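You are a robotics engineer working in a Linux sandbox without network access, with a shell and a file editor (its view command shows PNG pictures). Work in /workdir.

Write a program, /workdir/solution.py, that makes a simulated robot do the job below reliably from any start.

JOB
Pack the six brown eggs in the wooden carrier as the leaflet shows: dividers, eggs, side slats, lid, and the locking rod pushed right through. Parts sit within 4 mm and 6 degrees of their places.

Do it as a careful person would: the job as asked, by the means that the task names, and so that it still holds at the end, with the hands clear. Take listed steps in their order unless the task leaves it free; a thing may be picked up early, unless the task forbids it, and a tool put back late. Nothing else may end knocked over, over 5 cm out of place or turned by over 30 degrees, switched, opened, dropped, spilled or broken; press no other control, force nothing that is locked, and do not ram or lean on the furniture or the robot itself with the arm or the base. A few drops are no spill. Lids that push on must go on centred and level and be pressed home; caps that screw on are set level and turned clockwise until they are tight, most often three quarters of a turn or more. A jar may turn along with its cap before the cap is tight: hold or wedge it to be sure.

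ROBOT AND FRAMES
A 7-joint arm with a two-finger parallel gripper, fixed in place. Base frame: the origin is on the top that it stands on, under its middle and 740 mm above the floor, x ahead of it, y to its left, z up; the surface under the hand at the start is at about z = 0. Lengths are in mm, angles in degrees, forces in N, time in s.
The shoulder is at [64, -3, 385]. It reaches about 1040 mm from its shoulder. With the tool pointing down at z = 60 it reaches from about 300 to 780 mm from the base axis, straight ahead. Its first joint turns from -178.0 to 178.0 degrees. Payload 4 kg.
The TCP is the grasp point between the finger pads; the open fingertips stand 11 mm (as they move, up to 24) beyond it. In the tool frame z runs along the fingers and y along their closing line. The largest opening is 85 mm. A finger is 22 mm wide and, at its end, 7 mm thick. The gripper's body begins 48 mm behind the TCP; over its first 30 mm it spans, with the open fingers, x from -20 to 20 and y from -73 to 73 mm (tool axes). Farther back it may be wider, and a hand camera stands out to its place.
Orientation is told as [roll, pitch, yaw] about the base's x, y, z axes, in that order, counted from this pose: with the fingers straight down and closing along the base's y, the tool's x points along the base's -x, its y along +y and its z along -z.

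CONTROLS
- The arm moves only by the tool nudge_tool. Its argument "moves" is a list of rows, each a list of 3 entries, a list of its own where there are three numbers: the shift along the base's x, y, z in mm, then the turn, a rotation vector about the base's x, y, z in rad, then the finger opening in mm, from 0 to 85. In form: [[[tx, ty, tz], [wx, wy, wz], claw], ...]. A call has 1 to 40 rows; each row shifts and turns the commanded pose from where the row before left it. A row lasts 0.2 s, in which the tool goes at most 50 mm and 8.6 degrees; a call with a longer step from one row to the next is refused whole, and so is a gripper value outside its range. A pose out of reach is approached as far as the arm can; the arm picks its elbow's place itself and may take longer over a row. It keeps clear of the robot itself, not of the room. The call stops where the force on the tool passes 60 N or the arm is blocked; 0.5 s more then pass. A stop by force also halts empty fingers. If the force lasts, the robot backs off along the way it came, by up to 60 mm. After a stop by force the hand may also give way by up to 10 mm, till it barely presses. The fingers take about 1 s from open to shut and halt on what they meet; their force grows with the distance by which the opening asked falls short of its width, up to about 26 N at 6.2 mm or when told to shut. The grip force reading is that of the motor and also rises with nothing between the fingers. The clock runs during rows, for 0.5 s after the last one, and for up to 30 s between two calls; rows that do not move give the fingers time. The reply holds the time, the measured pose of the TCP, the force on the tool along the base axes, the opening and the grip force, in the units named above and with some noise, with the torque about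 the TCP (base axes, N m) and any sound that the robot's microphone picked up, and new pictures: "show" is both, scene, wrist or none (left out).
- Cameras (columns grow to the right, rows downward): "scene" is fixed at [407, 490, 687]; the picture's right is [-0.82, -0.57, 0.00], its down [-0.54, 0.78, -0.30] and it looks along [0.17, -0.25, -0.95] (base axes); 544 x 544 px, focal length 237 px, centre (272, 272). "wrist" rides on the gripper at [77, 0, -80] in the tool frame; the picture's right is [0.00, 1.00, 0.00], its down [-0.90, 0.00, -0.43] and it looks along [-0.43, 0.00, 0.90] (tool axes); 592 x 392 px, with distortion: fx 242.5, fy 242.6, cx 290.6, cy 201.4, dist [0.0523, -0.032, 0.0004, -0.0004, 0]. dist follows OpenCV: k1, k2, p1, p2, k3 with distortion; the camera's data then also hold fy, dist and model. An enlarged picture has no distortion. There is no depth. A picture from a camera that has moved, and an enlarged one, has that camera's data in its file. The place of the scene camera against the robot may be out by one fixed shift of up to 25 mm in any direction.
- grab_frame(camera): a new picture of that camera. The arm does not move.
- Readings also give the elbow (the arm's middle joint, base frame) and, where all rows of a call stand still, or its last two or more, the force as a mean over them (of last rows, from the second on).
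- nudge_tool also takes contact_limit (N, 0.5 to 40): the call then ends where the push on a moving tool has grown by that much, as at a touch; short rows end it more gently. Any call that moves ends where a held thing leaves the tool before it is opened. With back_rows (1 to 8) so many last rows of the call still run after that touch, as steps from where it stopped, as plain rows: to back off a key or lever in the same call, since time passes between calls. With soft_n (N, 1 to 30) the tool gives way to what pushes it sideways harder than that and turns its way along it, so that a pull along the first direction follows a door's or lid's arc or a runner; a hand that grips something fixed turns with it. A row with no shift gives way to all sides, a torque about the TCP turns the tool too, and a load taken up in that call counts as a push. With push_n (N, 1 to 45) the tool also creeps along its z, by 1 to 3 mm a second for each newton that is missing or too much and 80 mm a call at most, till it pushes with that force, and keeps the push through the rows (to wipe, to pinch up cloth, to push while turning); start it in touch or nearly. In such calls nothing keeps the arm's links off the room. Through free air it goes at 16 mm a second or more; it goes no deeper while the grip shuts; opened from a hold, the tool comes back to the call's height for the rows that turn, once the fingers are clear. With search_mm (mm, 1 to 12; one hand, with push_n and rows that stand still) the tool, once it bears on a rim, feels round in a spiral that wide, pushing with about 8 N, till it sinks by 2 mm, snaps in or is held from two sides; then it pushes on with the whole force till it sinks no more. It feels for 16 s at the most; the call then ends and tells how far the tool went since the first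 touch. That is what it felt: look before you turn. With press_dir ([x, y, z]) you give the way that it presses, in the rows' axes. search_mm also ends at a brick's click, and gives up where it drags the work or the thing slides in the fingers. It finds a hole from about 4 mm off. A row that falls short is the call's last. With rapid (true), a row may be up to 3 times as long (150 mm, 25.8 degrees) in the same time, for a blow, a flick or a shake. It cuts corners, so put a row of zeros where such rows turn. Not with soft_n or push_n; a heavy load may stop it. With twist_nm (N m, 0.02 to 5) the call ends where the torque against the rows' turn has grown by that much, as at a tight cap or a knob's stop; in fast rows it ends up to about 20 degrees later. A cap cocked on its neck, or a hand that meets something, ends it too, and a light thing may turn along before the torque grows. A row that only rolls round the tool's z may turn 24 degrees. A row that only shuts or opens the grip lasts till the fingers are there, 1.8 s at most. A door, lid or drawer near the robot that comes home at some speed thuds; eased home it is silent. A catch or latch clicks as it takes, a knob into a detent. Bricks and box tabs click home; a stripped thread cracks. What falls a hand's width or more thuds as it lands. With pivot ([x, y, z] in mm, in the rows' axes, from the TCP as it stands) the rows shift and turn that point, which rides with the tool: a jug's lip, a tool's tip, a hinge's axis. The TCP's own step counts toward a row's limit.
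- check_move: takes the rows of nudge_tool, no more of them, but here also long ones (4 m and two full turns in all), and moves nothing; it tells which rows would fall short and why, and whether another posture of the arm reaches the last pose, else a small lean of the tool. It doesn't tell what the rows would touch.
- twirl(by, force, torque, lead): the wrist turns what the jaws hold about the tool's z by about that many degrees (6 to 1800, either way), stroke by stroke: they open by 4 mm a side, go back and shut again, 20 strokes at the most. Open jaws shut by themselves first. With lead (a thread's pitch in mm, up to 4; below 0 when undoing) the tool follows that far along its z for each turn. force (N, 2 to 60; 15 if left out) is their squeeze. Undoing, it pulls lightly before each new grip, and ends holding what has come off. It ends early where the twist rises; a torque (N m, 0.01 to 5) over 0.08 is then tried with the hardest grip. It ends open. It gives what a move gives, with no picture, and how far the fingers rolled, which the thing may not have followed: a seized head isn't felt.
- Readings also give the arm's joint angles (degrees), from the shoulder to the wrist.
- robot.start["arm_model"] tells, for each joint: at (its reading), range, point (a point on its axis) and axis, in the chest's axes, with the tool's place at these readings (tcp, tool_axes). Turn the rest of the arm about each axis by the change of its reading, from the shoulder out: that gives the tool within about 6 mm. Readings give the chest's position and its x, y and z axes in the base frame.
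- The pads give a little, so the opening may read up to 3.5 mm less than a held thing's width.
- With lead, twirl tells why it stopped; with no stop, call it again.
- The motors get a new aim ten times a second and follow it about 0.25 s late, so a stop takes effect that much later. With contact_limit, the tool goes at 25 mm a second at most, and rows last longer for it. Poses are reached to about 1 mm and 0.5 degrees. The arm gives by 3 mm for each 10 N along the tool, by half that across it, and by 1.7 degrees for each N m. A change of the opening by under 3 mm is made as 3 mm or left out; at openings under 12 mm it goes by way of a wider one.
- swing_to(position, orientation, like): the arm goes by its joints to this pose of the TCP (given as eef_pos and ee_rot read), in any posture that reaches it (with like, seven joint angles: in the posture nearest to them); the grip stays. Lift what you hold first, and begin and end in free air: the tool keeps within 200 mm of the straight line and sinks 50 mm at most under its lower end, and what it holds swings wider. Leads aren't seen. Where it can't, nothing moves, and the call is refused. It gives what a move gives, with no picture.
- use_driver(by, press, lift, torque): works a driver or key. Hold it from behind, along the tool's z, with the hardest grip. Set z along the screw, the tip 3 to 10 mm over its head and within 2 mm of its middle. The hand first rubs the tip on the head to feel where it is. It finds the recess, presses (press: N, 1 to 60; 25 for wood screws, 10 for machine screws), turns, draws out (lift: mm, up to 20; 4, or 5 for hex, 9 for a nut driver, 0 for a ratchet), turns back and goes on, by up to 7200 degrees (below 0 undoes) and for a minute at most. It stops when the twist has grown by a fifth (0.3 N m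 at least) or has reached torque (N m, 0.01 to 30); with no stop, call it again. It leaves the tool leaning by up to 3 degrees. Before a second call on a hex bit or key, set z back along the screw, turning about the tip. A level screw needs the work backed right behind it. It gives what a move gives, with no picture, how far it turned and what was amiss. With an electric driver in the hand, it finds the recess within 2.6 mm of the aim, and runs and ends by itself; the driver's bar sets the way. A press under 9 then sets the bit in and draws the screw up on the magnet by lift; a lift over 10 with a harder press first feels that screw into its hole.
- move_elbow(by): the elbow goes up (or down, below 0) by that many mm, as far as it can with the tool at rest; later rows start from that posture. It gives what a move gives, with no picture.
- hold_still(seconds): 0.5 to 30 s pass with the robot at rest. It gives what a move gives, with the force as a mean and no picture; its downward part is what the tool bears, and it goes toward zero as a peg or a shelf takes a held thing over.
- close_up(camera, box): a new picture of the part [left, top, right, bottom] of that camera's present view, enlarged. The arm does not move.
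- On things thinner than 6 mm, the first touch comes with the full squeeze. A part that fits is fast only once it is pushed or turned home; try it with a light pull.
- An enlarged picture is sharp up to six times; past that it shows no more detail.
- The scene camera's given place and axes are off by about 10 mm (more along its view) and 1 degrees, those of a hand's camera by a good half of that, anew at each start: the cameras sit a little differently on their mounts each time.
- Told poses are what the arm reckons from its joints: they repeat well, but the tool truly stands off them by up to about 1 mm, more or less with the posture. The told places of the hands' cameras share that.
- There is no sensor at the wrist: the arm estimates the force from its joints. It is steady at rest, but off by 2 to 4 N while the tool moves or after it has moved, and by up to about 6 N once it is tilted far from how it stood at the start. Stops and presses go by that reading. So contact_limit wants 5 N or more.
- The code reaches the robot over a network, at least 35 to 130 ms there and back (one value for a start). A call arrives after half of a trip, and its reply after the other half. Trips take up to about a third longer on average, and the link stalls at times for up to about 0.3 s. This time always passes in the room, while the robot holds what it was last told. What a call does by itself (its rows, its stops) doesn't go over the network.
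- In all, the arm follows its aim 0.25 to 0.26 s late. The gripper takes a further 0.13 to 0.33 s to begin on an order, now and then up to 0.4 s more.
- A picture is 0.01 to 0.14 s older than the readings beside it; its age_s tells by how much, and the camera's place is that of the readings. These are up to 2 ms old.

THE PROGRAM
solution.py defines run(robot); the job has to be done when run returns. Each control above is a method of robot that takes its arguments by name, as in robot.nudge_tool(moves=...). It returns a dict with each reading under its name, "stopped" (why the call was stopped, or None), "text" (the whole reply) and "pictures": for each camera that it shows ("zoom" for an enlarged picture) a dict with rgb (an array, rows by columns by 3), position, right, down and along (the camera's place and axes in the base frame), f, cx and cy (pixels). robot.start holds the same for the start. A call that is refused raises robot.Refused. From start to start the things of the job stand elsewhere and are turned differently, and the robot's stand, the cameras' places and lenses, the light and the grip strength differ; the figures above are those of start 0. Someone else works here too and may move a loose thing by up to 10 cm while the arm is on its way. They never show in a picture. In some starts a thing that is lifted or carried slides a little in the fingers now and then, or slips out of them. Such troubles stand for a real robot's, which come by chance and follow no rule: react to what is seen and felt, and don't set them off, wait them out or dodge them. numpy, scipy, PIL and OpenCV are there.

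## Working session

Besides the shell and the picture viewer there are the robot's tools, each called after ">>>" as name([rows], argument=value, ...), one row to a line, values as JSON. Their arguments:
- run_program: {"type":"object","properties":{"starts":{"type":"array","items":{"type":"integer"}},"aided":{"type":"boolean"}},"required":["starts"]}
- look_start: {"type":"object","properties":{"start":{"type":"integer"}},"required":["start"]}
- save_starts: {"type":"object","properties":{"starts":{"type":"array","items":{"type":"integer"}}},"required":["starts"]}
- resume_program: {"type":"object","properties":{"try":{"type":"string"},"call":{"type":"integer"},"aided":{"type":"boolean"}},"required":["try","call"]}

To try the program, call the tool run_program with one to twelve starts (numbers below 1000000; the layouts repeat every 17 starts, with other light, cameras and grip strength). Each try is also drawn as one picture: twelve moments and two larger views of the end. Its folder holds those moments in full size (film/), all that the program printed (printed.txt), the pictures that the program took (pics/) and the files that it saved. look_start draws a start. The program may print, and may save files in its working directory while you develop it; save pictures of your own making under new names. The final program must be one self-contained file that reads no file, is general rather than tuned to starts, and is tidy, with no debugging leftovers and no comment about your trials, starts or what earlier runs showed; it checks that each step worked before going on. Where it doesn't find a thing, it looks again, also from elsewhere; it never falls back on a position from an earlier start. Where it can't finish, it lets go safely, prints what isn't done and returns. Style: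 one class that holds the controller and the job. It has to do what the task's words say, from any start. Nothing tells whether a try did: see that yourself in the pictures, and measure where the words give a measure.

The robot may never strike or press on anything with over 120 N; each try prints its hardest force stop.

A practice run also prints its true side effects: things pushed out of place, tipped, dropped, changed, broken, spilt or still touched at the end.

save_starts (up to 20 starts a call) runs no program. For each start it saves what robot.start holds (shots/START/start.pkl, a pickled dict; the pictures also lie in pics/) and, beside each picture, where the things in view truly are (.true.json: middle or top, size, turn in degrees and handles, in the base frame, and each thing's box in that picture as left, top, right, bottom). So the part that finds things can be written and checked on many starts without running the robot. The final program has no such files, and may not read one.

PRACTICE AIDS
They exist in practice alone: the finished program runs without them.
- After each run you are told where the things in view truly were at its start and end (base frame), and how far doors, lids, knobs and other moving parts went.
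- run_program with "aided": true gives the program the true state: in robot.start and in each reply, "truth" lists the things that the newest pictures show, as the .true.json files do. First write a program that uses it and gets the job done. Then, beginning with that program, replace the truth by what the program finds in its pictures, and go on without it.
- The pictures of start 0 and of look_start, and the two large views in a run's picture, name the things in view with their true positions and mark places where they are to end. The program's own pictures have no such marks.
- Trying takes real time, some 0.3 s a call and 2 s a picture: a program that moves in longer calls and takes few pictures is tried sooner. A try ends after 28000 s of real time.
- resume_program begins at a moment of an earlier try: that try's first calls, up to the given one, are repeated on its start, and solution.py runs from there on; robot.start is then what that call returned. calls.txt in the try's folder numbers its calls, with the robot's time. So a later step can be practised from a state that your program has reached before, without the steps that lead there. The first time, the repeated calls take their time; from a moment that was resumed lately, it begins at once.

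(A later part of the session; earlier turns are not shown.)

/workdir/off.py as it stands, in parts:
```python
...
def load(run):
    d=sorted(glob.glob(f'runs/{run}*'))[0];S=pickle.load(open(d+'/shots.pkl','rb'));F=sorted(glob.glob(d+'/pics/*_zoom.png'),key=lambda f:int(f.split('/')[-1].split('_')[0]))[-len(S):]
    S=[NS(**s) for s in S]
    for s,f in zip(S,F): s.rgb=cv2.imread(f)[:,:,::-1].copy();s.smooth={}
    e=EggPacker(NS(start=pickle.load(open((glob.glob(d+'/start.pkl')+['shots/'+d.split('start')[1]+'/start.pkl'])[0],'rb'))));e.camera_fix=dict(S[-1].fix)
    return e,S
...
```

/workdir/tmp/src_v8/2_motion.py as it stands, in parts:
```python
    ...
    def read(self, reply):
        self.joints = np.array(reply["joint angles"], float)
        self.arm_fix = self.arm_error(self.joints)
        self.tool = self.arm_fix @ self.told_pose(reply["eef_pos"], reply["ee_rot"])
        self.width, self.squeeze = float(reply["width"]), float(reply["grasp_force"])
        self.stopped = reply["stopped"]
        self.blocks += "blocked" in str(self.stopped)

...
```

```bash
cd /workdir && python3 - <<'E'
import pickle,re,numpy as np
np.set_printoptions(suppress=True,precision=1,linewidth=200)
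for d in ("runs/062_start172","runs/062_start170"):
    txt=open(d+"/printed.txt").read()
    lid=[int(c) for k,c in re.findall(r'RESULT (\w+) .* call (\d+)',txt) if k=='lid'][0]
    S=pickle.load(open(d+"/shots.pkl","rb"))
    for sh in S:
        if sh['call']>=lid-2:
            print(d[-3:],sh['call'],sh['camera'],sh['told'][:3,3],[t['name'][:5]+t['name'][-4:] for t in sh['truth']])
print(S[-1]['truth'][0])
E
grep -n "def measure_arm" -A22 src/*.py | cut -c1-150; grep -n "def read" -A14 src/2_motion.py
```

```text
172 722 wrist [492.9 114.2 314.5] ['egg crier', 'long ider', 'shortider', 'side slat', 'shortider', 'side slat', 'brown egg', 'brown egg', 'brown egg', 'brown egg', 'brown egg', 'brown egg', 'carri lid', 'locki rod', 'carriflet', 'slottoard']
172 723 scene [236.1 476.  537.4] ['egg crier', 'long ider', 'shortider', 'side slat', 'shortider', 'side slat', 'brown egg', 'brown egg', 'brown egg', 'brown egg', 'brown egg', 'brown egg', 'carri lid', 'locki rod', 'carriflet', 'slottoard']
172 728 wrist [418.8   5.1 380.3] ['egg crier', 'long ider', 'shortider', 'side slat', 'shortider', 'side slat', 'brown egg', 'brown egg', 'brown egg', 'brown egg', 'brown egg', 'brown egg', 'carri lid', 'locki rod', 'slottoard', 'rod rrest']
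172 730 wrist [ 392.1 -105.2  385.4] ['egg crier', 'long ider', 'shortider', 'side slat', 'shortider', 'side slat', 'brown egg', 'brown egg', 'brown egg', 'brown egg', 'brown egg', 'brown egg', 'carri lid', 'locki rod', 'slottoard', 'rod rrest']
172 733 wrist [388.2 115.2 386. ] ['egg crier', 'long ider', 'shortider', 'side slat', 'shortider', 'side slat', 'brown egg', 'brown egg', 'brown egg', 'brown egg', 'brown egg', 'brown egg', 'carri lid', 'locki rod', 'carriflet', 'rod rrest']
172 740 wrist [290.8  17.5 241.2] ['egg crier', 'long ider', 'shortider', 'side slat', 'shortider', 'side slat', 'brown egg', 'brown egg', 'brown egg', 'brown egg', 'brown egg', 'brown egg', 'carri lid', 'locki rod', 'rod rrest', 'slottoard']
172 742 wrist [290.4  16.3 161.4] ['egg crier', 'long ider', 'shortider', 'side slat', 'shortider', 'side slat', 'brown egg', 'brown egg', 'brown egg', 'brown egg', 'brown egg', 'brown egg', 'carri lid', 'locki rod', 'rod rrest', 'slottoard']
172 751 wrist [488.   87.4 343.5] ['egg crier', 'long ider', 'shortider', 'side slat', 'shortider', 'side slat', 'brown egg', 'brown egg', 'brown egg', 'brown egg', 'brown egg', 'brown egg', 'carri lid', 'locki rod', 'slottoard', 'carriflet']
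172 752 scene [236.1 476.  537.4] ['egg crier', 'long ider', 'shortider', 'side slat', 'shortider', 'side slat', 'brown egg', 'brown egg', 'brown egg', 'brown egg', 'brown egg', 'brown egg', 'carri lid', 'locki rod', 'slottoard', 'carriflet']
172 756 wrist [385.7   2.3 274.7] ['egg crier', 'long ider', 'shortider', 'side slat', 'shortider', 'side slat', 'brown egg', 'brown egg', 'brown egg', 'brown egg', 'brown egg', 'brown egg', 'carri lid', 'locki rod', 'slottoard', 'rod rrest']
172 757 scene [236.1 476.  537.4] ['egg crier', 'long ider', 'shortider', 'side slat', 'shortider', 'side slat', 'brown egg', 'brown egg', 'brown egg', 'brown egg', 'brown egg', 'brown egg', 'carri lid', 'locki rod', 'slottoard', 'rod rrest']
172 758 scene [236.1 476.  537.4] ['egg crier', 'long ider', 'shortider', 'side slat', 'shortider', 'side slat', 'brown egg', 'brown egg', 'brown egg', 'brown egg', 'brown egg', 'brown egg', 'carri lid', 'locki rod', 'slottoard', 'rod rrest']
172 760 wrist [386.9   2.1 204.6] ['egg crier', 'long ider', 'shortider', 'side slat', 'shortider', 'side slat', 'brown egg', 'brown egg', 'brown egg', 'brown egg', 'brown egg', 'brown egg', 'carri lid', 'locki rod', 'slottoard', 'rod rrest']
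172 761 scene [236.1 476.  537.4] ['egg crier', 'long ider', 'shortider', 'side slat', 'shortider', 'side slat', 'brown egg', 'brown egg', 'brown egg', 'brown egg', 'brown egg', 'brown egg', 'carri lid', 'locki rod', 'slottoard', 'rod rrest']
172 762 scene [236.1 476.  537.4] ['egg crier', 'long ider', 'shortider', 'side slat', 'shortider', 'side slat', 'brown egg', 'brown egg', 'brown egg', 'brown egg', 'brown egg', 'brown egg', 'carri lid', 'locki rod', 'slottoard', 'rod rrest']
172 765 wrist [403.7  15.7 203.9] ['egg crier', 'long ider', 'shortider', 'side slat', 'shortider', 'side slat', 'brown egg', 'brown egg', 'brown egg', 'brown egg', 'brown egg', 'brown egg', 'carri lid', 'locki rod', 'slottoard', 'rod rrest']
172 766 scene [236.1 476.  537.4] ['egg crier', 'long ider', 'shortider', 'side slat', 'shortider', 'side slat', 'brown egg', 'brown egg', 'brown egg', 'brown egg', 'brown egg', 'brown egg', 'carri lid', 'locki rod', 'slottoard', 'rod rrest']
172 767 scene [236.1 476.  537.4] ['egg crier', 'long ider', 'shortider', 'side slat', 'shortider', 'side slat', 'brown egg', 'brown egg', 'brown egg', 'brown egg', 'brown egg', 'brown egg', 'carri lid', 'locki rod', 'slottoard', 'rod rrest']
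172 769 wrist [421.7  30.2 204.4] ['egg crier', 'long ider', 'shortider', 'side slat', 'shortider', 'side slat', 'brown egg', 'brown egg', 'brown egg', 'brown egg', 'brown egg', 'brown egg', 'carri lid', 'locki rod', 'slottoard', 'rod rrest']
172 770 scene [236.1 476.  537.4] ['egg crier', 'long ider', 'shortider', 'side slat', 'shortider', 'side slat', 'brown egg', 'brown egg', 'brown egg', 'brown egg', 'brown egg', 'brown egg', 'carri lid', 'locki rod', 'slottoard', 'rod rrest']
172 771 scene [236.1 476.  537.4] ['egg crier', 'long ider', 'shortider', 'side slat', 'shortider', 'side slat', 'brown egg', 'brown egg', 'brown egg', 'brown egg', 'brown egg', 'brown egg', 'carri lid', 'locki rod', 'slottoard', 'rod rrest']
172 780 wrist [428.7  31.6 340. ] ['egg crier', 'long ider', 'shortider', 'side slat', 'shortider', 'side slat', 'brown egg', 'brown egg', 'brown egg', 'brown egg', 'brown egg', 'brown egg', 'carri lid', 'locki rod', 'carriflet', 'slottoard']
172 781 wrist [428.7  31.6 340. ] ['egg crier', 'long ider', 'shortider', 'side slat', 'shortider', 'side slat', 'brown egg', 'brown egg', 'brown egg', 'brown egg', 'brown egg', 'brown egg', 'carri lid', 'locki rod', 'carriflet', 'slottoard']
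172 782 scene [236.1 476.  537.4] ['egg crier', 'long ider', 'shortider', 'side slat', 'shortider', 'side slat', 'brown egg', 'brown egg', 'brown egg', 'brown egg', 'brown egg', 'brown egg', 'carri lid', 'locki rod', 'carriflet', 'slottoard']
172 793 wrist [563.4 149.6 210.1] ['egg crier', 'long ider', 'shortider', 'side slat', 'shortider', 'side slat', 'brown egg', 'brown egg', 'brown egg', 'brown egg', 'brown egg', 'brown egg', 'carri lid', 'locki rod', 'carriflet', 'slottoard']
172 794 scene [236.1 476.  537.4] ['egg crier', 'long ider', 'shortider', 'side slat', 'shortider', 'side slat', 'brown egg', 'brown egg', 'brown egg', 'brown egg', 'brown egg', 'brown egg', 'carri lid', 'locki rod', 'carriflet', 'slottoard']
172 795 scene [236.1 476.  537.4] ['egg crier', 'long ider', 'shortider', 'side slat', 'shortider', 'side slat', 'brown egg', 'brown egg', 'brown egg', 'brown egg', 'brown egg', 'brown egg', 'carri lid', 'locki rod', 'carriflet', 'slottoard']
172 802 wrist [503.2  94.8 340.8] ['egg crier', 'long ider', 'shortider', 'side slat', 'shortider', 'side slat', 'brown egg', 'brown egg', 'brown egg', 'brown egg', 'brown egg', 'brown egg', 'carri lid', 'locki rod', 'carriflet', 'slottoard']
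172 803 wrist [503.2  94.8 340.8] ['egg crier', 'long ider', 'shortider', 'side slat', 'shortider', 'side slat', 'brown egg', 'brown egg', 'brown egg', 'brown egg', 'brown egg', 'brown egg', 'carri lid', 'locki rod', 'carriflet', 'slottoard']
172 804 scene [236.1 476.  537.4] ['egg crier', 'long ider', 'shortider', 'side slat', 'shortider', 'side slat', 'brown egg', 'brown egg', 'brown egg', 'brown egg', 'brown egg', 'brown egg', 'carri lid', 'locki rod', 'carriflet', 'slottoard']
170 622 wrist [537.4  99.6 314.1] ['egg crier', 'long ider', 'shortider', 'side slat', 'shortider', 'side slat', 'brown egg', 'brown egg', 'brown egg', 'brown egg', 'brown egg', 'brown egg', 'carri lid', 'locki rod', 'carriflet', 'rod rrest']
170 623 scene [409.1 476.7 533.8] ['egg crier', 'long ider', 'shortider', 'side slat', 'shortider', 'side slat', 'brown egg', 'brown egg', 'brown egg', 'brown egg', 'brown egg', 'brown egg', 'carri lid', 'locki rod', 'carriflet', 'rod rrest']
170 628 wrist [389.9  88.1 402.9] ['egg crier', 'long ider', 'shortider', 'side slat', 'shortider', 'side slat', 'brown egg', 'brown egg', 'brown egg', 'brown egg', 'brown egg', 'brown egg', 'carri lid', 'locki rod', 'carriflet', 'rod rrest']
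170 630 wrist [444.7 -11.5 397.1] ['egg crier', 'long ider', 'shortider', 'side slat', 'shortider', 'side slat', 'brown egg', 'brown egg', 'brown egg', 'brown egg', 'brown egg', 'brown egg', 'carri lid', 'locki rod', 'slottoard', 'rod rrest']
170 633 wrist [387.2 202.  397.1] ['egg crier', 'long ider', 'shortider', 'side slat', 'shortider', 'side slat', 'brown egg', 'brown egg', 'brown egg', 'brown egg', 'brown egg', 'brown egg', 'carri lid', 'locki rod', 'carriflet', 'rod rrest']
170 640 wrist [351.1  99.5 250.7] ['egg crier', 'long ider', 'shortider', 'side slat', 'shortider', 'side slat', 'brown egg', 'brown egg', 'brown egg', 'brown egg', 'brown egg', 'brown egg', 'carri lid', 'locki rod', 'rod rrest', 'carriflet']
170 642 wrist [351.1  99.8 170.8] ['egg crier', 'long ider', 'shortider', 'side slat', 'shortider', 'side slat', 'brown egg', 'brown egg', 'brown egg', 'brown egg', 'brown egg', 'brown egg', 'carri lid', 'locki rod', 'rod rrest', 'carriflet']
170 651 wrist [527.   74.1 343.7] ['egg crier', 'long ider', 'shortider', 'side slat', 'shortider', 'side slat', 'brown egg', 'brown egg', 'brown egg', 'brown egg', 'brown egg', 'brown egg', 'carri lid', 'locki rod', 'rod rrest', 'carriflet']
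170 652 scene [409.1 476.7 533.8] ['egg crier', 'long ider', 'shortider', 'side slat', 'shortider', 'side slat', 'brown egg', 'brown egg', 'brown egg', 'brown egg', 'brown egg', 'brown egg', 'carri lid', 'locki rod', 'rod rrest', 'carriflet']
170 655 wrist [404.7  20.3 274.6] ['egg crier', 'long ider', 'shortider', 'side slat', 'shortider', 'side slat', 'brown egg', 'brown egg', 'brown egg', 'brown egg', 'brown egg', 'brown egg', 'carri lid', 'locki rod', 'rod rrest', 'slottoard']
170 656 scene [409.1 476.7 533.8] ['egg crier', 'long ider', 'shortider', 'side slat', 'shortider', 'side slat', 'brown egg', 'brown egg', 'brown egg', 'brown egg', 'brown egg', 'brown egg', 'carri lid', 'locki rod', 'rod rrest', 'slottoard']
170 657 scene [409.1 476.7 533.8] ['egg crier', 'long ider', 'shortider', 'side slat', 'shortider', 'side slat', 'brown egg', 'brown egg', 'brown egg', 'brown egg', 'brown egg', 'brown egg', 'carri lid', 'locki rod', 'rod rrest', 'slottoard']
170 659 wrist [404.5  20.3 204.4] ['egg crier', 'long ider', 'shortider', 'side slat', 'shortider', 'side slat', 'brown egg', 'brown egg', 'brown egg', 'brown egg', 'brown egg', 'brown egg', 'carri lid', 'locki rod', 'rod rrest', 'slottoard']
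170 660 scene [409.1 476.7 533.8] ['egg crier', 'long ider', 'shortider', 'side slat', 'shortider', 'side slat', 'brown egg', 'brown egg', 'brown egg', 'brown egg', 'brown egg', 'brown egg', 'carri lid', 'locki rod', 'rod rrest', 'slottoard']
170 661 scene [409.1 476.7 533.8] ['egg crier', 'long ider', 'shortider', 'side slat', 'shortider', 'side slat', 'brown egg', 'brown egg', 'brown egg', 'brown egg', 'brown egg', 'brown egg', 'carri lid', 'locki rod', 'rod rrest', 'slottoard']
170 664 wrist [424.4  29.2 204.8] ['egg crier', 'long ider', 'shortider', 'side slat', 'shortider', 'side slat', 'brown egg', 'brown egg', 'brown egg', 'brown egg', 'brown egg', 'brown egg', 'carri lid', 'locki rod', 'rod rrest', 'slottoard']
170 665 scene [409.1 476.7 533.8] ['egg crier', 'long ider', 'shortider', 'side slat', 'shortider', 'side slat', 'brown egg', 'brown egg', 'brown egg', 'brown egg', 'brown egg', 'brown egg', 'carri lid', 'locki rod', 'rod rrest', 'slottoard']
170 666 scene [409.1 476.7 533.8] ['egg crier', 'long ider', 'shortider', 'side slat', 'shortider', 'side slat', 'brown egg', 'brown egg', 'brown egg', 'brown egg', 'brown egg', 'brown egg', 'carri lid', 'locki rod', 'rod rrest', 'slottoard']
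170 668 wrist [445.8  38.5 204.2] ['egg crier', 'long ider', 'shortider', 'side slat', 'shortider', 'side slat', 'brown egg', 'brown egg', 'brown egg', 'brown egg', 'brown egg', 'brown egg', 'carri lid', 'locki rod', 'rod rrest', 'slottoard']
170 669 scene [409.1 476.7 533.8] ['egg crier', 'long ider', 'shortider', 'side slat', 'shortider', 'side slat', 'brown egg', 'brown egg', 'brown egg', 'brown egg', 'brown egg', 'brown egg', 'carri lid', 'locki rod', 'rod rrest', 'slottoard']
170 670 scene [409.1 476.7 533.8] ['egg crier', 'long ider', 'shortider', 'side slat', 'shortider', 'side slat', 'brown egg', 'brown egg', 'brown egg', 'brown egg', 'brown egg', 'brown egg', 'carri lid', 'locki rod', 'rod rrest', 'slottoard']
170 678 wrist [454.5  37.9 340.4] ['egg crier', 'long ider', 'shortider', 'side slat', 'shortider', 'side slat', 'brown egg', 'brown egg', 'brown egg', 'brown egg', 'brown egg', 'brown egg', 'carri lid', 'locki rod', 'carriflet', 'rod rrest']
170 679 wrist [454.5  37.9 340.4] ['egg crier', 'long ider', 'shortider', 'side slat', 'shortider', 'side slat', 'brown egg', 'brown egg', 'brown egg', 'brown egg', 'brown egg', 'brown egg', 'carri lid', 'locki rod', 'carriflet', 'rod rrest']
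170 680 scene [409.1 476.7 533.8] ['egg crier', 'long ider', 'shortider', 'side slat', 'shortider', 'side slat', 'brown egg', 'brown egg', 'brown egg', 'brown egg', 'brown egg', 'brown egg', 'carri lid', 'locki rod', 'carriflet', 'rod rrest']
170 690 wrist [615.  113.8 210.8] ['egg crier', 'long ider', 'shortider', 'side slat', 'shortider', 'side slat', 'brown egg', 'brown egg', 'brown egg', 'brown egg', 'brown egg', 'brown egg', 'carri lid', 'locki rod', 'rod rrest', 'egg board']
170 691 scene [409.1 476.7 533.8] ['egg crier', 'long ider', 'shortider', 'side slat', 'shortider', 'side slat', 'brown egg', 'brown egg', 'brown egg', 'brown egg', 'brown egg', 'brown egg', 'carri lid', 'locki rod', 'rod rrest', 'egg board']
170 692 scene [409.1 476.7 533.8] ['egg crier', 'long ider', 'shortider', 'side slat', 'shortider', 'side slat', 'brown egg', 'brown egg', 'brown egg', 'brown egg', 'brown egg', 'brown egg', 'carri lid', 'locki rod', 'rod rrest', 'egg board']
170 699 wrist [542.7  76.9 341. ] ['egg crier', 'long ider', 'shortider', 'side slat', 'shortider', 'side slat', 'brown egg', 'brown egg', 'brown egg', 'brown egg', 'brown egg', 'brown egg', 'carri lid', 'locki rod', 'carriflet', 'rod rrest']
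170 700 wrist [542.7  76.9 341. ] ['egg crier', 'long ider', 'shortider', 'side slat', 'shortider', 'side slat', 'brown egg', 'brown egg', 'brown egg', 'brown egg', 'brown egg', 'brown egg', 'carri lid', 'locki rod', 'carriflet', 'rod rrest']
170 701 scene [409.1 476.7 533.8] ['egg crier', 'long ider', 'shortider', 'side slat', 'shortider', 'side slat', 'brown egg', 'brown egg', 'brown egg', 'brown egg', 'brown egg', 'brown egg', 'carri lid', 'locki rod', 'carriflet', 'rod rrest']
{'name': 'egg carrier', 'centre': [544.0, 83.0, 64.0], 'size': [190.0, 140.0, 128.0], 'yaw': 24.0, 'tilt': 0, 'foot_top_z': [0.0, 128.0]}
src/2_motion.py:3:    def measure_arm(self, start):
src/2_motion.py-4-        model = start["arm_model"]
src/2_motion.py-5-        joints = np.array(model["point"]) + start["chest position"]
src/2_motion.py-6-        self.shoulder = np.array([*joints[0, :2], joints[1, 2]])
src/2_motion.py-7-        self.hand_length = np.linalg.norm(np.array(model["tcp"]) - model["point"][5])
src/2_motion.py-8-        self.joint_limits = np.array(model["range"])[:, 1]
src/2_motion.py-9-        self.joint_model = list(zip(joints, np.array(model["axis"], float), model["at"]))
src/2_motion.py-10-        self.links = upper, fore = np.linalg.norm(joints[[3, 5]] - joints[[1, 3]], axis=1)
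src/2_motion.py-11-        folded = np.sqrt(upper ** 2 + fore ** 2 + 2 * upper * fore * np.cos(np.radians(self.joint_limits[3])))
src/2_motion.py-12-        self.wrist_range = (folded + 10, upper + fore - 14)
src/2_motion.py-13-
src/2_motion.py-14-    def told_pose(self, position, angles):
src/2_motion.py-15-        tool = self.pose(position, *angles[::-1])
src/2_motion.py-16-        tool[:3, :3] = tool[:3, :3] @ READING_ZERO
src/2_motion.py-17-        return tool
src/2_motion.py-18-
src/2_motion.py-19-    def joint_motions(self, joints):
src/2_motion.py-20-        """For each joint at these readings, the shift and turn that one degree more of it gives to the hand."""
src/2_motion.py-21-        arm, rows = np.eye(4), []
src/2_motion.py-22-        for (point, axis, zero), angle in zip(self.joint_model, joints):
src/2_motion.py-23-            direction = arm[:3, :3] @ axis
src/2_motion.py-24-            rows.append([*np.radians(np.cross(self.apply(arm, point), direction)), *direction])
src/2_motion.py-25-            arm = arm @ self.turned(np.eye(4), axis * (angle - zero), point)
32:    def read(self, reply):
33-        self.joints = np.array(reply["joint angles"], float)
34-        self.arm_fix = self.arm_error(self.joints)
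35-        self.tool = self.arm_fix @ self.told_pose(reply["eef_pos"], reply["ee_rot"])
36-        self.width, self.squeeze = float(reply["width"]), float(reply["grasp_force"])
37-        self.stopped = reply["stopped"]
38-        self.blocks += "blocked" in str(self.stopped)
39-
40-    def wrist_of(self, tool):
41-        return tool[:3, 3] - self.hand_length * tool[:3, 2] - self.shoulder
42-
43-    def bearing_of(self, point):
44-        return float(np.degrees(np.arctan2(point[1] - self.shoulder[1], point[0] - self.shoulder[0])))
45-
46-    def arm_coordinates(self, tool):
```

```bash
cd /workdir && cat > audit.py <<'E'
import numpy as np
def run(robot):
    seen = {}
    lists = [robot.start.get("truth") or []]
    for cam in ("scene", "wrist"):
        lists.append(robot.grab_frame(camera=cam).get("truth") or [])
    truth = max(lists, key=len)
    c = next(t for t in truth if t["name"] == "egg carrier")
    a = np.radians(c["yaw"]); R = np.array([[np.cos(a), np.sin(a)], [-np.sin(a), np.cos(a)]])
    out = []
    for t in truth:
        if t["name"] in ("long divider", "short divider", "side slat", "brown egg", "carrier lid", "locking rod"):
            x, y = R @ (np.array(t["centre"][:2]) - c["centre"][:2])
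            out.append(f'{t["name"].split()[-1][:3]}({x:.0f},{y:.0f},{t["centre"][2]:.0f} t{t["tilt"]})')
    print("AUDIT", " ".join(out))
E
cp audit.py solution.py
```

```text
(no output)
```

>>> resume_program(try="063_start208", call=1147, aided=true)

```text
start 208: the program ran to its end; ended at 1986 s after 2 calls; force stops 0; side effects: none; picture: runs/064_start208/film.png
truly, at the start (base frame, mm): egg carrier middle [483.0, 117.0, 64.0], turned 29.0 degrees; long divider middle [341.0, -148.0, 24.0], turned 71.0 degrees; short divider middle [417.0, -174.0, 24.0], turned 71.0 degrees; side slat middle [303.0, -136.0, 26.0], turned 71.0 degrees; short divider middle [379.0, -161.0, 24.0], turned 71.0 degrees; side slat middle [265.0, -123.0, 26.0], turned 71.0 degrees; brown egg middle [680.0, 198.0, 37.0], turned 46.0 degrees; brown egg middle [732.0, 251.0, 37.0], turned 46.0 degrees; brown egg middle [784.0, 305.0, 37.0], turned 46.0 degrees; brown egg middle [733.0, 145.0, 37.0], turned 46.0 degrees; brown egg middle [786.0, 199.0, 37.0], turned 46.0 degrees; brown egg middle [838.0, 252.0, 37.0], turned 46.0 degrees; carrier lid middle [634.0, 424.0, 15.0], turned 24.0 degrees; locking rod middle [200.0, -55.0, 28.0], turned -48.0 degrees; carrier leaflet middle [279.0, 254.0, 133.0], turned 51.0 degrees; egg board middle [758.0, 225.0, 7.0], turned 46.0 degrees
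truly, at the end (base frame, mm): egg carrier middle [483.0, 116.0, 64.0], turned 29.0 degrees; side slat middle [454.0, 169.0, 56.0], turned 29.0 degrees; carrier lid middle [483.0, 115.0, 87.0], turned 28.0 degrees; locking rod middle [479.0, 115.0, 109.0], turned 119.0 degrees; carrier leaflet middle [279.0, 254.0, 133.0], turned 51.0 degrees; egg board middle [758.0, 225.0, 7.0], turned 46.0 degrees; slotted board middle [341.0, -148.0, 9.0], turned 71.0 degrees; rod rest middle [199.0, -55.0, 15.0], turned 42.0 degrees
AUDIT div(0,0,26 t0) div(29,0,26 t180) sla(-0,-60,56 t0) div(-29,-0,26 t180) sla(0,60,56 t0) egg(-59,-29,35 t3) egg(-1,-28,35 t2) egg(-1,30,35 t4) egg(-58,29,35 t2) egg(57,29,34 t3) egg(57,-29,35 t2) lid(-0,-1,87 t0) rod(-4,1,109 t90)
```

```bash
cd /workdir && cp tmp/solution_v7_clean.py solution.py
```

```text
(no output)
```

```bash
cd /workdir
cp audit.py solution.py
```

```text
(no output)
```

>>> resume_program(try="063_start210", call=925, aided=true)

```text
start 210: the program ran to its end; ended at 1671 s after 2 calls; force stops 0; side effects: none; picture: runs/065_start210/film.png
truly, at the start (base frame, mm): egg carrier middle [486.0, 70.0, 64.0], turned 47.0 degrees; long divider middle [350.0, -117.0, 24.0], turned 25.0 degrees; short divider middle [384.0, -190.0, 24.0], turned 25.0 degrees; side slat middle [333.0, -81.0, 26.0], turned 25.0 degrees; short divider middle [367.0, -153.0, 24.0], turned 25.0 degrees; side slat middle [316.0, -45.0, 26.0], turned 25.0 degrees; brown egg middle [673.0, 204.0, 37.0], turned 47.0 degrees; brown egg middle [724.0, 259.0, 37.0], turned 47.0 degrees; brown egg middle [776.0, 313.0, 37.0], turned 47.0 degrees; brown egg middle [728.0, 153.0, 37.0], turned 47.0 degrees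; brown egg middle [779.0, 207.0, 37.0], turned 47.0 degrees; brown egg middle [830.0, 262.0, 37.0], turned 47.0 degrees; carrier lid middle [563.0, 315.0, 15.0], turned 50.0 degrees; locking rod middle [237.0, 13.0, 28.0], turned -30.0 degrees; carrier leaflet middle [291.0, 348.0, 133.0], turned 44.0 degrees; egg board middle [751.0, 233.0, 7.0], turned 47.0 degrees
truly, at the end (base frame, mm): egg carrier middle [491.0, 78.0, 64.0], turned 46.0 degrees; brown egg middle [633.0, 109.0, 20.0], turned -172.0 degrees; carrier lid middle [492.0, 77.0, 87.0], turned 46.0 degrees; locking rod middle [481.0, 67.0, 109.0], turned 136.0 degrees; carrier leaflet middle [291.0, 348.0, 133.0], turned 44.0 degrees; rod rest middle [236.0, 12.0, 15.0], turned 60.0 degrees; slotted board middle [350.0, -118.0, 9.0], turned 25.0 degrees; egg board middle [751.0, 233.0, 7.0], turned 47.0 degrees
AUDIT div(1,-1,26 t0) div(30,-1,26 t180) sla(1,-60,56 t0) div(-29,-0,26 t180) sla(-0,59,56 t0) egg(-59,-30,35 t3) egg(-1,-30,35 t1) egg(57,-29,35 t3) egg(-59,28,35 t4) egg(-1,28,35 t2) egg(121,-81,20 t110) lid(-0,-1,87 t0) rod(-15,-0,109 t90)
```

>>> resume_program(try="063_start205", call=993, aided=true)

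```text
start 205: the program ran to its end; ended at 1651 s after 2 calls; force stops 0; side effects: none; picture: runs/066_start205/film.png
truly, at the start (base frame, mm): egg carrier middle [451.0, 47.0, 64.0], turned 51.0 degrees; long divider middle [326.0, -171.0, 24.0], turned 49.0 degrees; short divider middle [387.0, -223.0, 24.0], turned 49.0 degrees; side slat middle [296.0, -145.0, 26.0], turned 49.0 degrees; short divider middle [356.0, -197.0, 24.0], turned 49.0 degrees; side slat middle [265.0, -119.0, 26.0], turned 49.0 degrees; brown egg middle [648.0, 182.0, 37.0], turned 31.0 degrees; brown egg middle [712.0, 222.0, 37.0], turned 31.0 degrees; brown egg middle [776.0, 261.0, 37.0], turned 31.0 degrees; brown egg middle [687.0, 119.0, 37.0], turned 31.0 degrees; brown egg middle [751.0, 158.0, 37.0], turned 31.0 degrees; brown egg middle [815.0, 197.0, 37.0], turned 31.0 degrees; carrier lid middle [628.0, 348.0, 15.0], turned 45.0 degrees; locking rod middle [252.0, 22.0, 28.0], turned -48.0 degrees; slotted board middle [326.0, -171.0, 9.0], turned 49.0 degrees; rod rest middle [251.0, 21.0, 15.0], turned 42.0 degrees
truly, at the end (base frame, mm): egg carrier middle [451.0, 46.0, 64.0], turned 51.0 degrees; side slat middle [403.0, 83.0, 56.0], turned 51.0 degrees; carrier lid middle [451.0, 46.0, 87.0], turned 51.0 degrees; locking rod middle [449.0, 43.0, 109.0], turned 141.0 degrees; carrier leaflet middle [300.0, 288.0, 133.0], turned 46.0 degrees; rod rest middle [251.0, 21.0, 15.0], turned 42.0 degrees; slotted board middle [326.0, -171.0, 9.0], turned 49.0 degrees; egg board middle [731.0, 190.0, 7.0], turned 31.0 degrees
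AUDIT div(0,0,26 t0) div(29,0,26 t180) sla(1,-60,56 t0) div(-28,0,26 t180) sla(-1,61,56 t0) egg(-58,-27,35 t4) egg(0,-27,35 t2) egg(59,-27,35 t4) egg(-59,30,35 t2) egg(-0,31,35 t3) egg(58,32,35 t2) lid(0,0,87 t0) rod(-4,-0,109 t90)
```

>>> resume_program(try="063_start204", call=822, aided=true)

```text
start 204: the program ran to its end; ended at 1491 s after 2 calls; force stops 0; side effects: none; picture: runs/067_start204/film.png
truly, at the start (base frame, mm): egg carrier middle [544.0, 83.0, 64.0], turned 24.0 degrees; long divider middle [366.0, -116.0, 24.0], turned 66.0 degrees; short divider middle [439.0, -148.0, 24.0], turned 66.0 degrees; side slat middle [329.0, -99.0, 26.0], turned 66.0 degrees; short divider middle [403.0, -132.0, 24.0], turned 66.0 degrees; side slat middle [293.0, -83.0, 26.0], turned 66.0 degrees; brown egg middle [672.0, 210.0, 37.0], turned 47.0 degrees; brown egg middle [723.0, 265.0, 37.0], turned 47.0 degrees; brown egg middle [774.0, 320.0, 37.0], turned 47.0 degrees; brown egg middle [726.0, 159.0, 37.0], turned 47.0 degrees; brown egg middle [778.0, 214.0, 37.0], turned 47.0 degrees; brown egg middle [829.0, 269.0, 37.0], turned 47.0 degrees; carrier lid middle [623.0, 415.0, 15.0], turned 21.0 degrees; locking rod middle [292.0, 64.0, 28.0], turned -44.0 degrees; carrier leaflet middle [278.0, 243.0, 133.0], turned 45.0 degrees; rod rest middle [291.0, 64.0, 15.0], turned 46.0 degrees
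truly, at the end (base frame, mm): egg carrier middle [544.0, 83.0, 64.0], turned 24.0 degrees; side slat middle [519.0, 138.0, 56.0], turned -156.0 degrees; carrier lid middle [544.0, 82.0, 87.0], turned 24.0 degrees; locking rod middle [541.0, 81.0, 109.0], turned 114.0 degrees; carrier leaflet middle [278.0, 243.0, 133.0], turned 45.0 degrees; rod rest middle [291.0, 64.0, 15.0], turned 46.0 degrees; egg board middle [750.0, 239.0, 7.0], turned 47.0 degrees; slotted board middle [366.0, -116.0, 9.0], turned 66.0 degrees
AUDIT div(0,0,26 t0) div(30,-0,26 t180) sla(0,-60,56 t0) div(-29,-0,26 t180) sla(-0,60,56 t0) egg(-58,-29,35 t2) egg(-0,-30,35 t1) egg(58,-28,35 t3) egg(-59,28,35 t2) egg(-0,29,35 t2) egg(58,29,35 t2) lid(-0,-1,87 t0) rod(-4,-1,109 t90)
```

```bash
cd /workdir && cp tmp/solution_v7_clean.py solution.py; ls runs/063_start200/pics | tail -4; cat runs/063_start200/pics/$(ls runs/063_start200/pics | tail -2 | head -1)
```

```text
783_zoom.json
783_zoom.png
784_zoom.json
784_zoom.png
{"position": [222.0, -617.0, 702.5], "right": [0.9981, -0.0622, 0.0], "down": [-0.0351, -0.5637, -0.8252], "along": [0.0513, 0.8236, -0.5648], "f": 1547.0, "cx": -59.8, "cy": 62.8, "age_s": 0.07}
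```

```bash
cd /workdir && cmp solution.py tmp/solution_v7_clean.py && echo restored
cat > tmp/lastegg.py <<'E'
import sys,glob,json,cv2,numpy as np
# the last wrist picture of each try that shows the eggs from above, before the lid is fetched
def green(im):
    b,g,r=[im[...,i].astype(int) for i in range(3)]
    return ((g>r+12)&(g>b+12)).mean()
for d in sorted(glob.glob(f"runs/{sys.argv[1]}_start*")):
    fs=sorted(glob.glob(d+"/pics/*_zoom.json"),key=lambda f:int(f.split('/')[-1].split('_')[0]))
    rows=[]
    for f in fs[-75:]:
        j=json.load(open(f)); im=cv2.imread(f[:-4]+"png")
        rows.append((int(f.split('/')[-1].split('_')[0]),j['position'][2]<480,green(im)))
    # first wrist picture in which the lid fills the view
    k=next(i for i,r in enumerate(rows) if r[1] and r[2]>0.13 and i>8)
    print(d[5:],[(n,round(g,2)) for n,w,g in rows[max(0,k-8):k+1] if w])
E
python3 tmp/lastegg.py 063; diff <(cut -d' ' -f1,4 runs/063_start210/calls.txt) <(cut -d' ' -f1,4 runs/065_start210/calls.txt) | head -5; grep -c . runs/063_start210/calls.txt; grep -i refus runs/063_start210/calls.txt | head
```

```text
restored
063_start200 [(633, np.float64(0.03)), (634, np.float64(0.06)), (642, np.float64(0.03)), (643, np.float64(0.08)), (651, np.float64(0.04)), (658, np.float64(0.19))]
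063_start201 [(658, np.float64(0.07)), (659, np.float64(0.07)), (668, np.float64(0.05)), (669, np.float64(0.08)), (678, np.float64(0.06)), (685, np.float64(0.19))]
063_start202 [(738, np.float64(0.06)), (739, np.float64(0.06)), (748, np.float64(0.04)), (749, np.float64(0.07)), (758, np.float64(0.06)), (764, np.float64(0.18))]
063_start203 [(663, np.float64(0.03)), (664, np.float64(0.06)), (670, np.float64(0.03)), (671, np.float64(0.07)), (682, np.float64(0.06)), (690, np.float64(0.19))]
063_start204 [(739, np.float64(0.03)), (740, np.float64(0.07)), (747, np.float64(0.03)), (748, np.float64(0.08)), (758, np.float64(0.07)), (769, np.float64(0.5))]
063_start205 [(891, np.float64(0.04)), (892, np.float64(0.05)), (898, np.float64(0.03)), (899, np.float64(0.06)), (909, np.float64(0.04)), (916, np.float64(0.19))]
063_start206 [(737, np.float64(0.03)), (738, np.float64(0.06)), (745, np.float64(0.03)), (746, np.float64(0.07)), (755, np.float64(0.11)), (763, np.float64(0.21))]
063_start207 [(606, np.float64(0.05)), (607, np.float64(0.06)), (615, np.float64(0.03)), (616, np.float64(0.07)), (625, np.float64(0.03)), (631, np.float64(0.19))]
063_start208 [(989, np.float64(0.04)), (991, np.float64(0.04)), (994, np.float64(0.04)), (997, np.float64(0.04)), (999, np.float64(0.04)), (1002, np.float64(0.04)), (1008, np.float64(0.1)), (1010, np.float64(0.11)), (1019, np.float64(0.2))]
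063_start209 [(715, np.float64(0.04)), (716, np.float64(0.06)), (724, np.float64(0.03)), (725, np.float64(0.07)), (733, np.float64(0.05)), (739, np.float64(0.18))]
063_start210 [(830, np.float64(0.04)), (831, np.float64(0.05)), (838, np.float64(0.03)), (839, np.float64(0.06)), (848, np.float64(0.07)), (856, np.float64(0.5))]
063_start211 [(617, np.float64(0.05)), (618, np.float64(0.08)), (624, np.float64(0.03)), (625, np.float64(0.09)), (634, np.float64(0.04)), (641, np.float64(0.19))]
925a926,927
> 926 grab_frame
> 927 grab_frame
925
```

View /workdir/runs/063_start210/film.png

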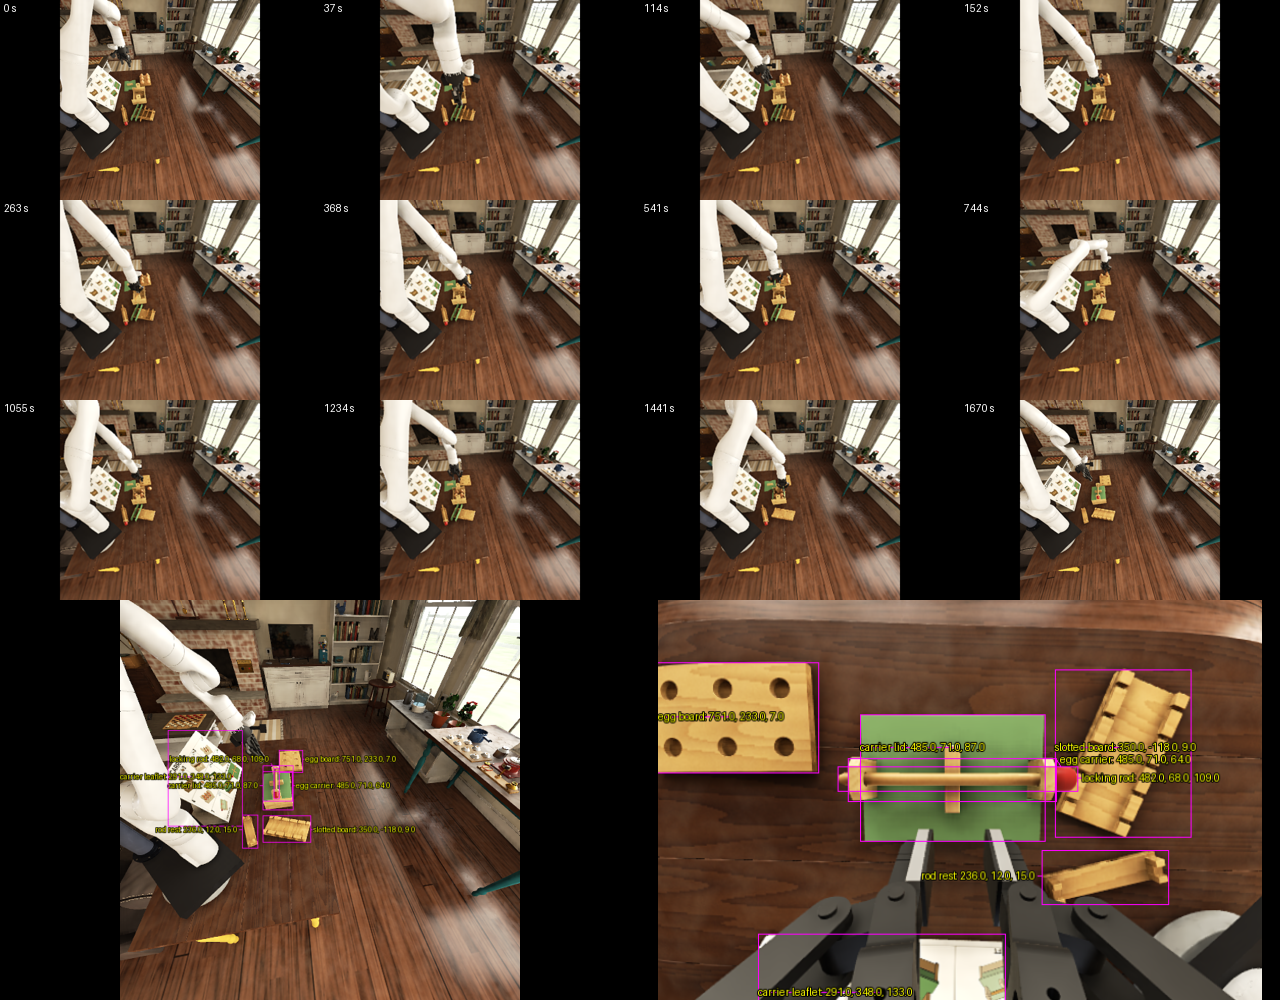

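```bash
cd /workdir && python3 - <<'E'
import cv2,glob,numpy as np
P={200:651,201:678,202:758,203:682,204:758,205:909,206:755,207:625,208:1010,209:733,210:848,211:634}
ims=[]
for s,n in P.items():
    im=cv2.imread(f"runs/063_start{s}/pics/{n:03d}_zoom.png"); im=cv2.resize(im,(500,331),interpolation=cv2.INTER_AREA)
    cv2.putText(im,str(s),(4,20),0,.7,(0,255,255),2); ims.append(im)
cv2.imwrite("tmp/m.jpg",np.vstack([np.hstack(ims[i:i+3]) for i in range(0,12,3)]),[1,92])
E
```

```text
(no output)
```

View /workdir/tmp/m.jpg

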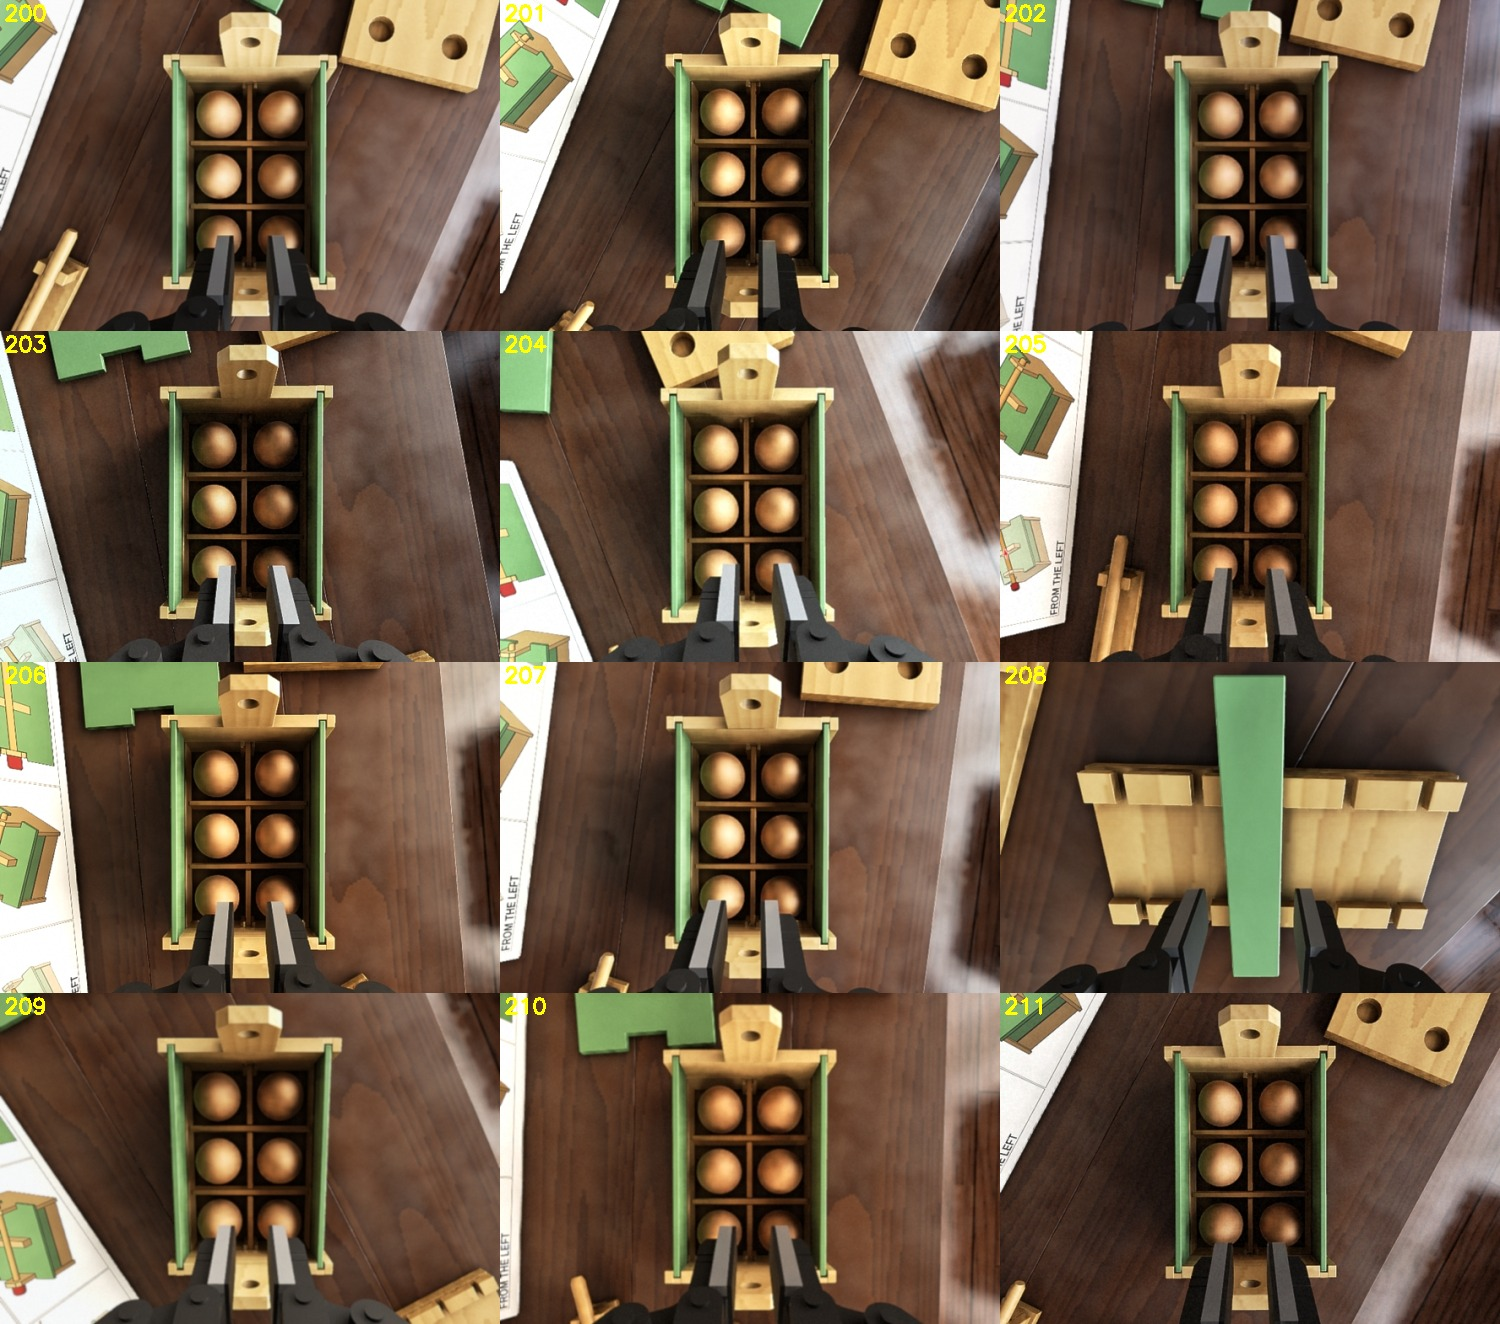

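```bash
cd /workdir && cmp solution.py runs/063_start200/solution.py && echo same
```

```text
same
```

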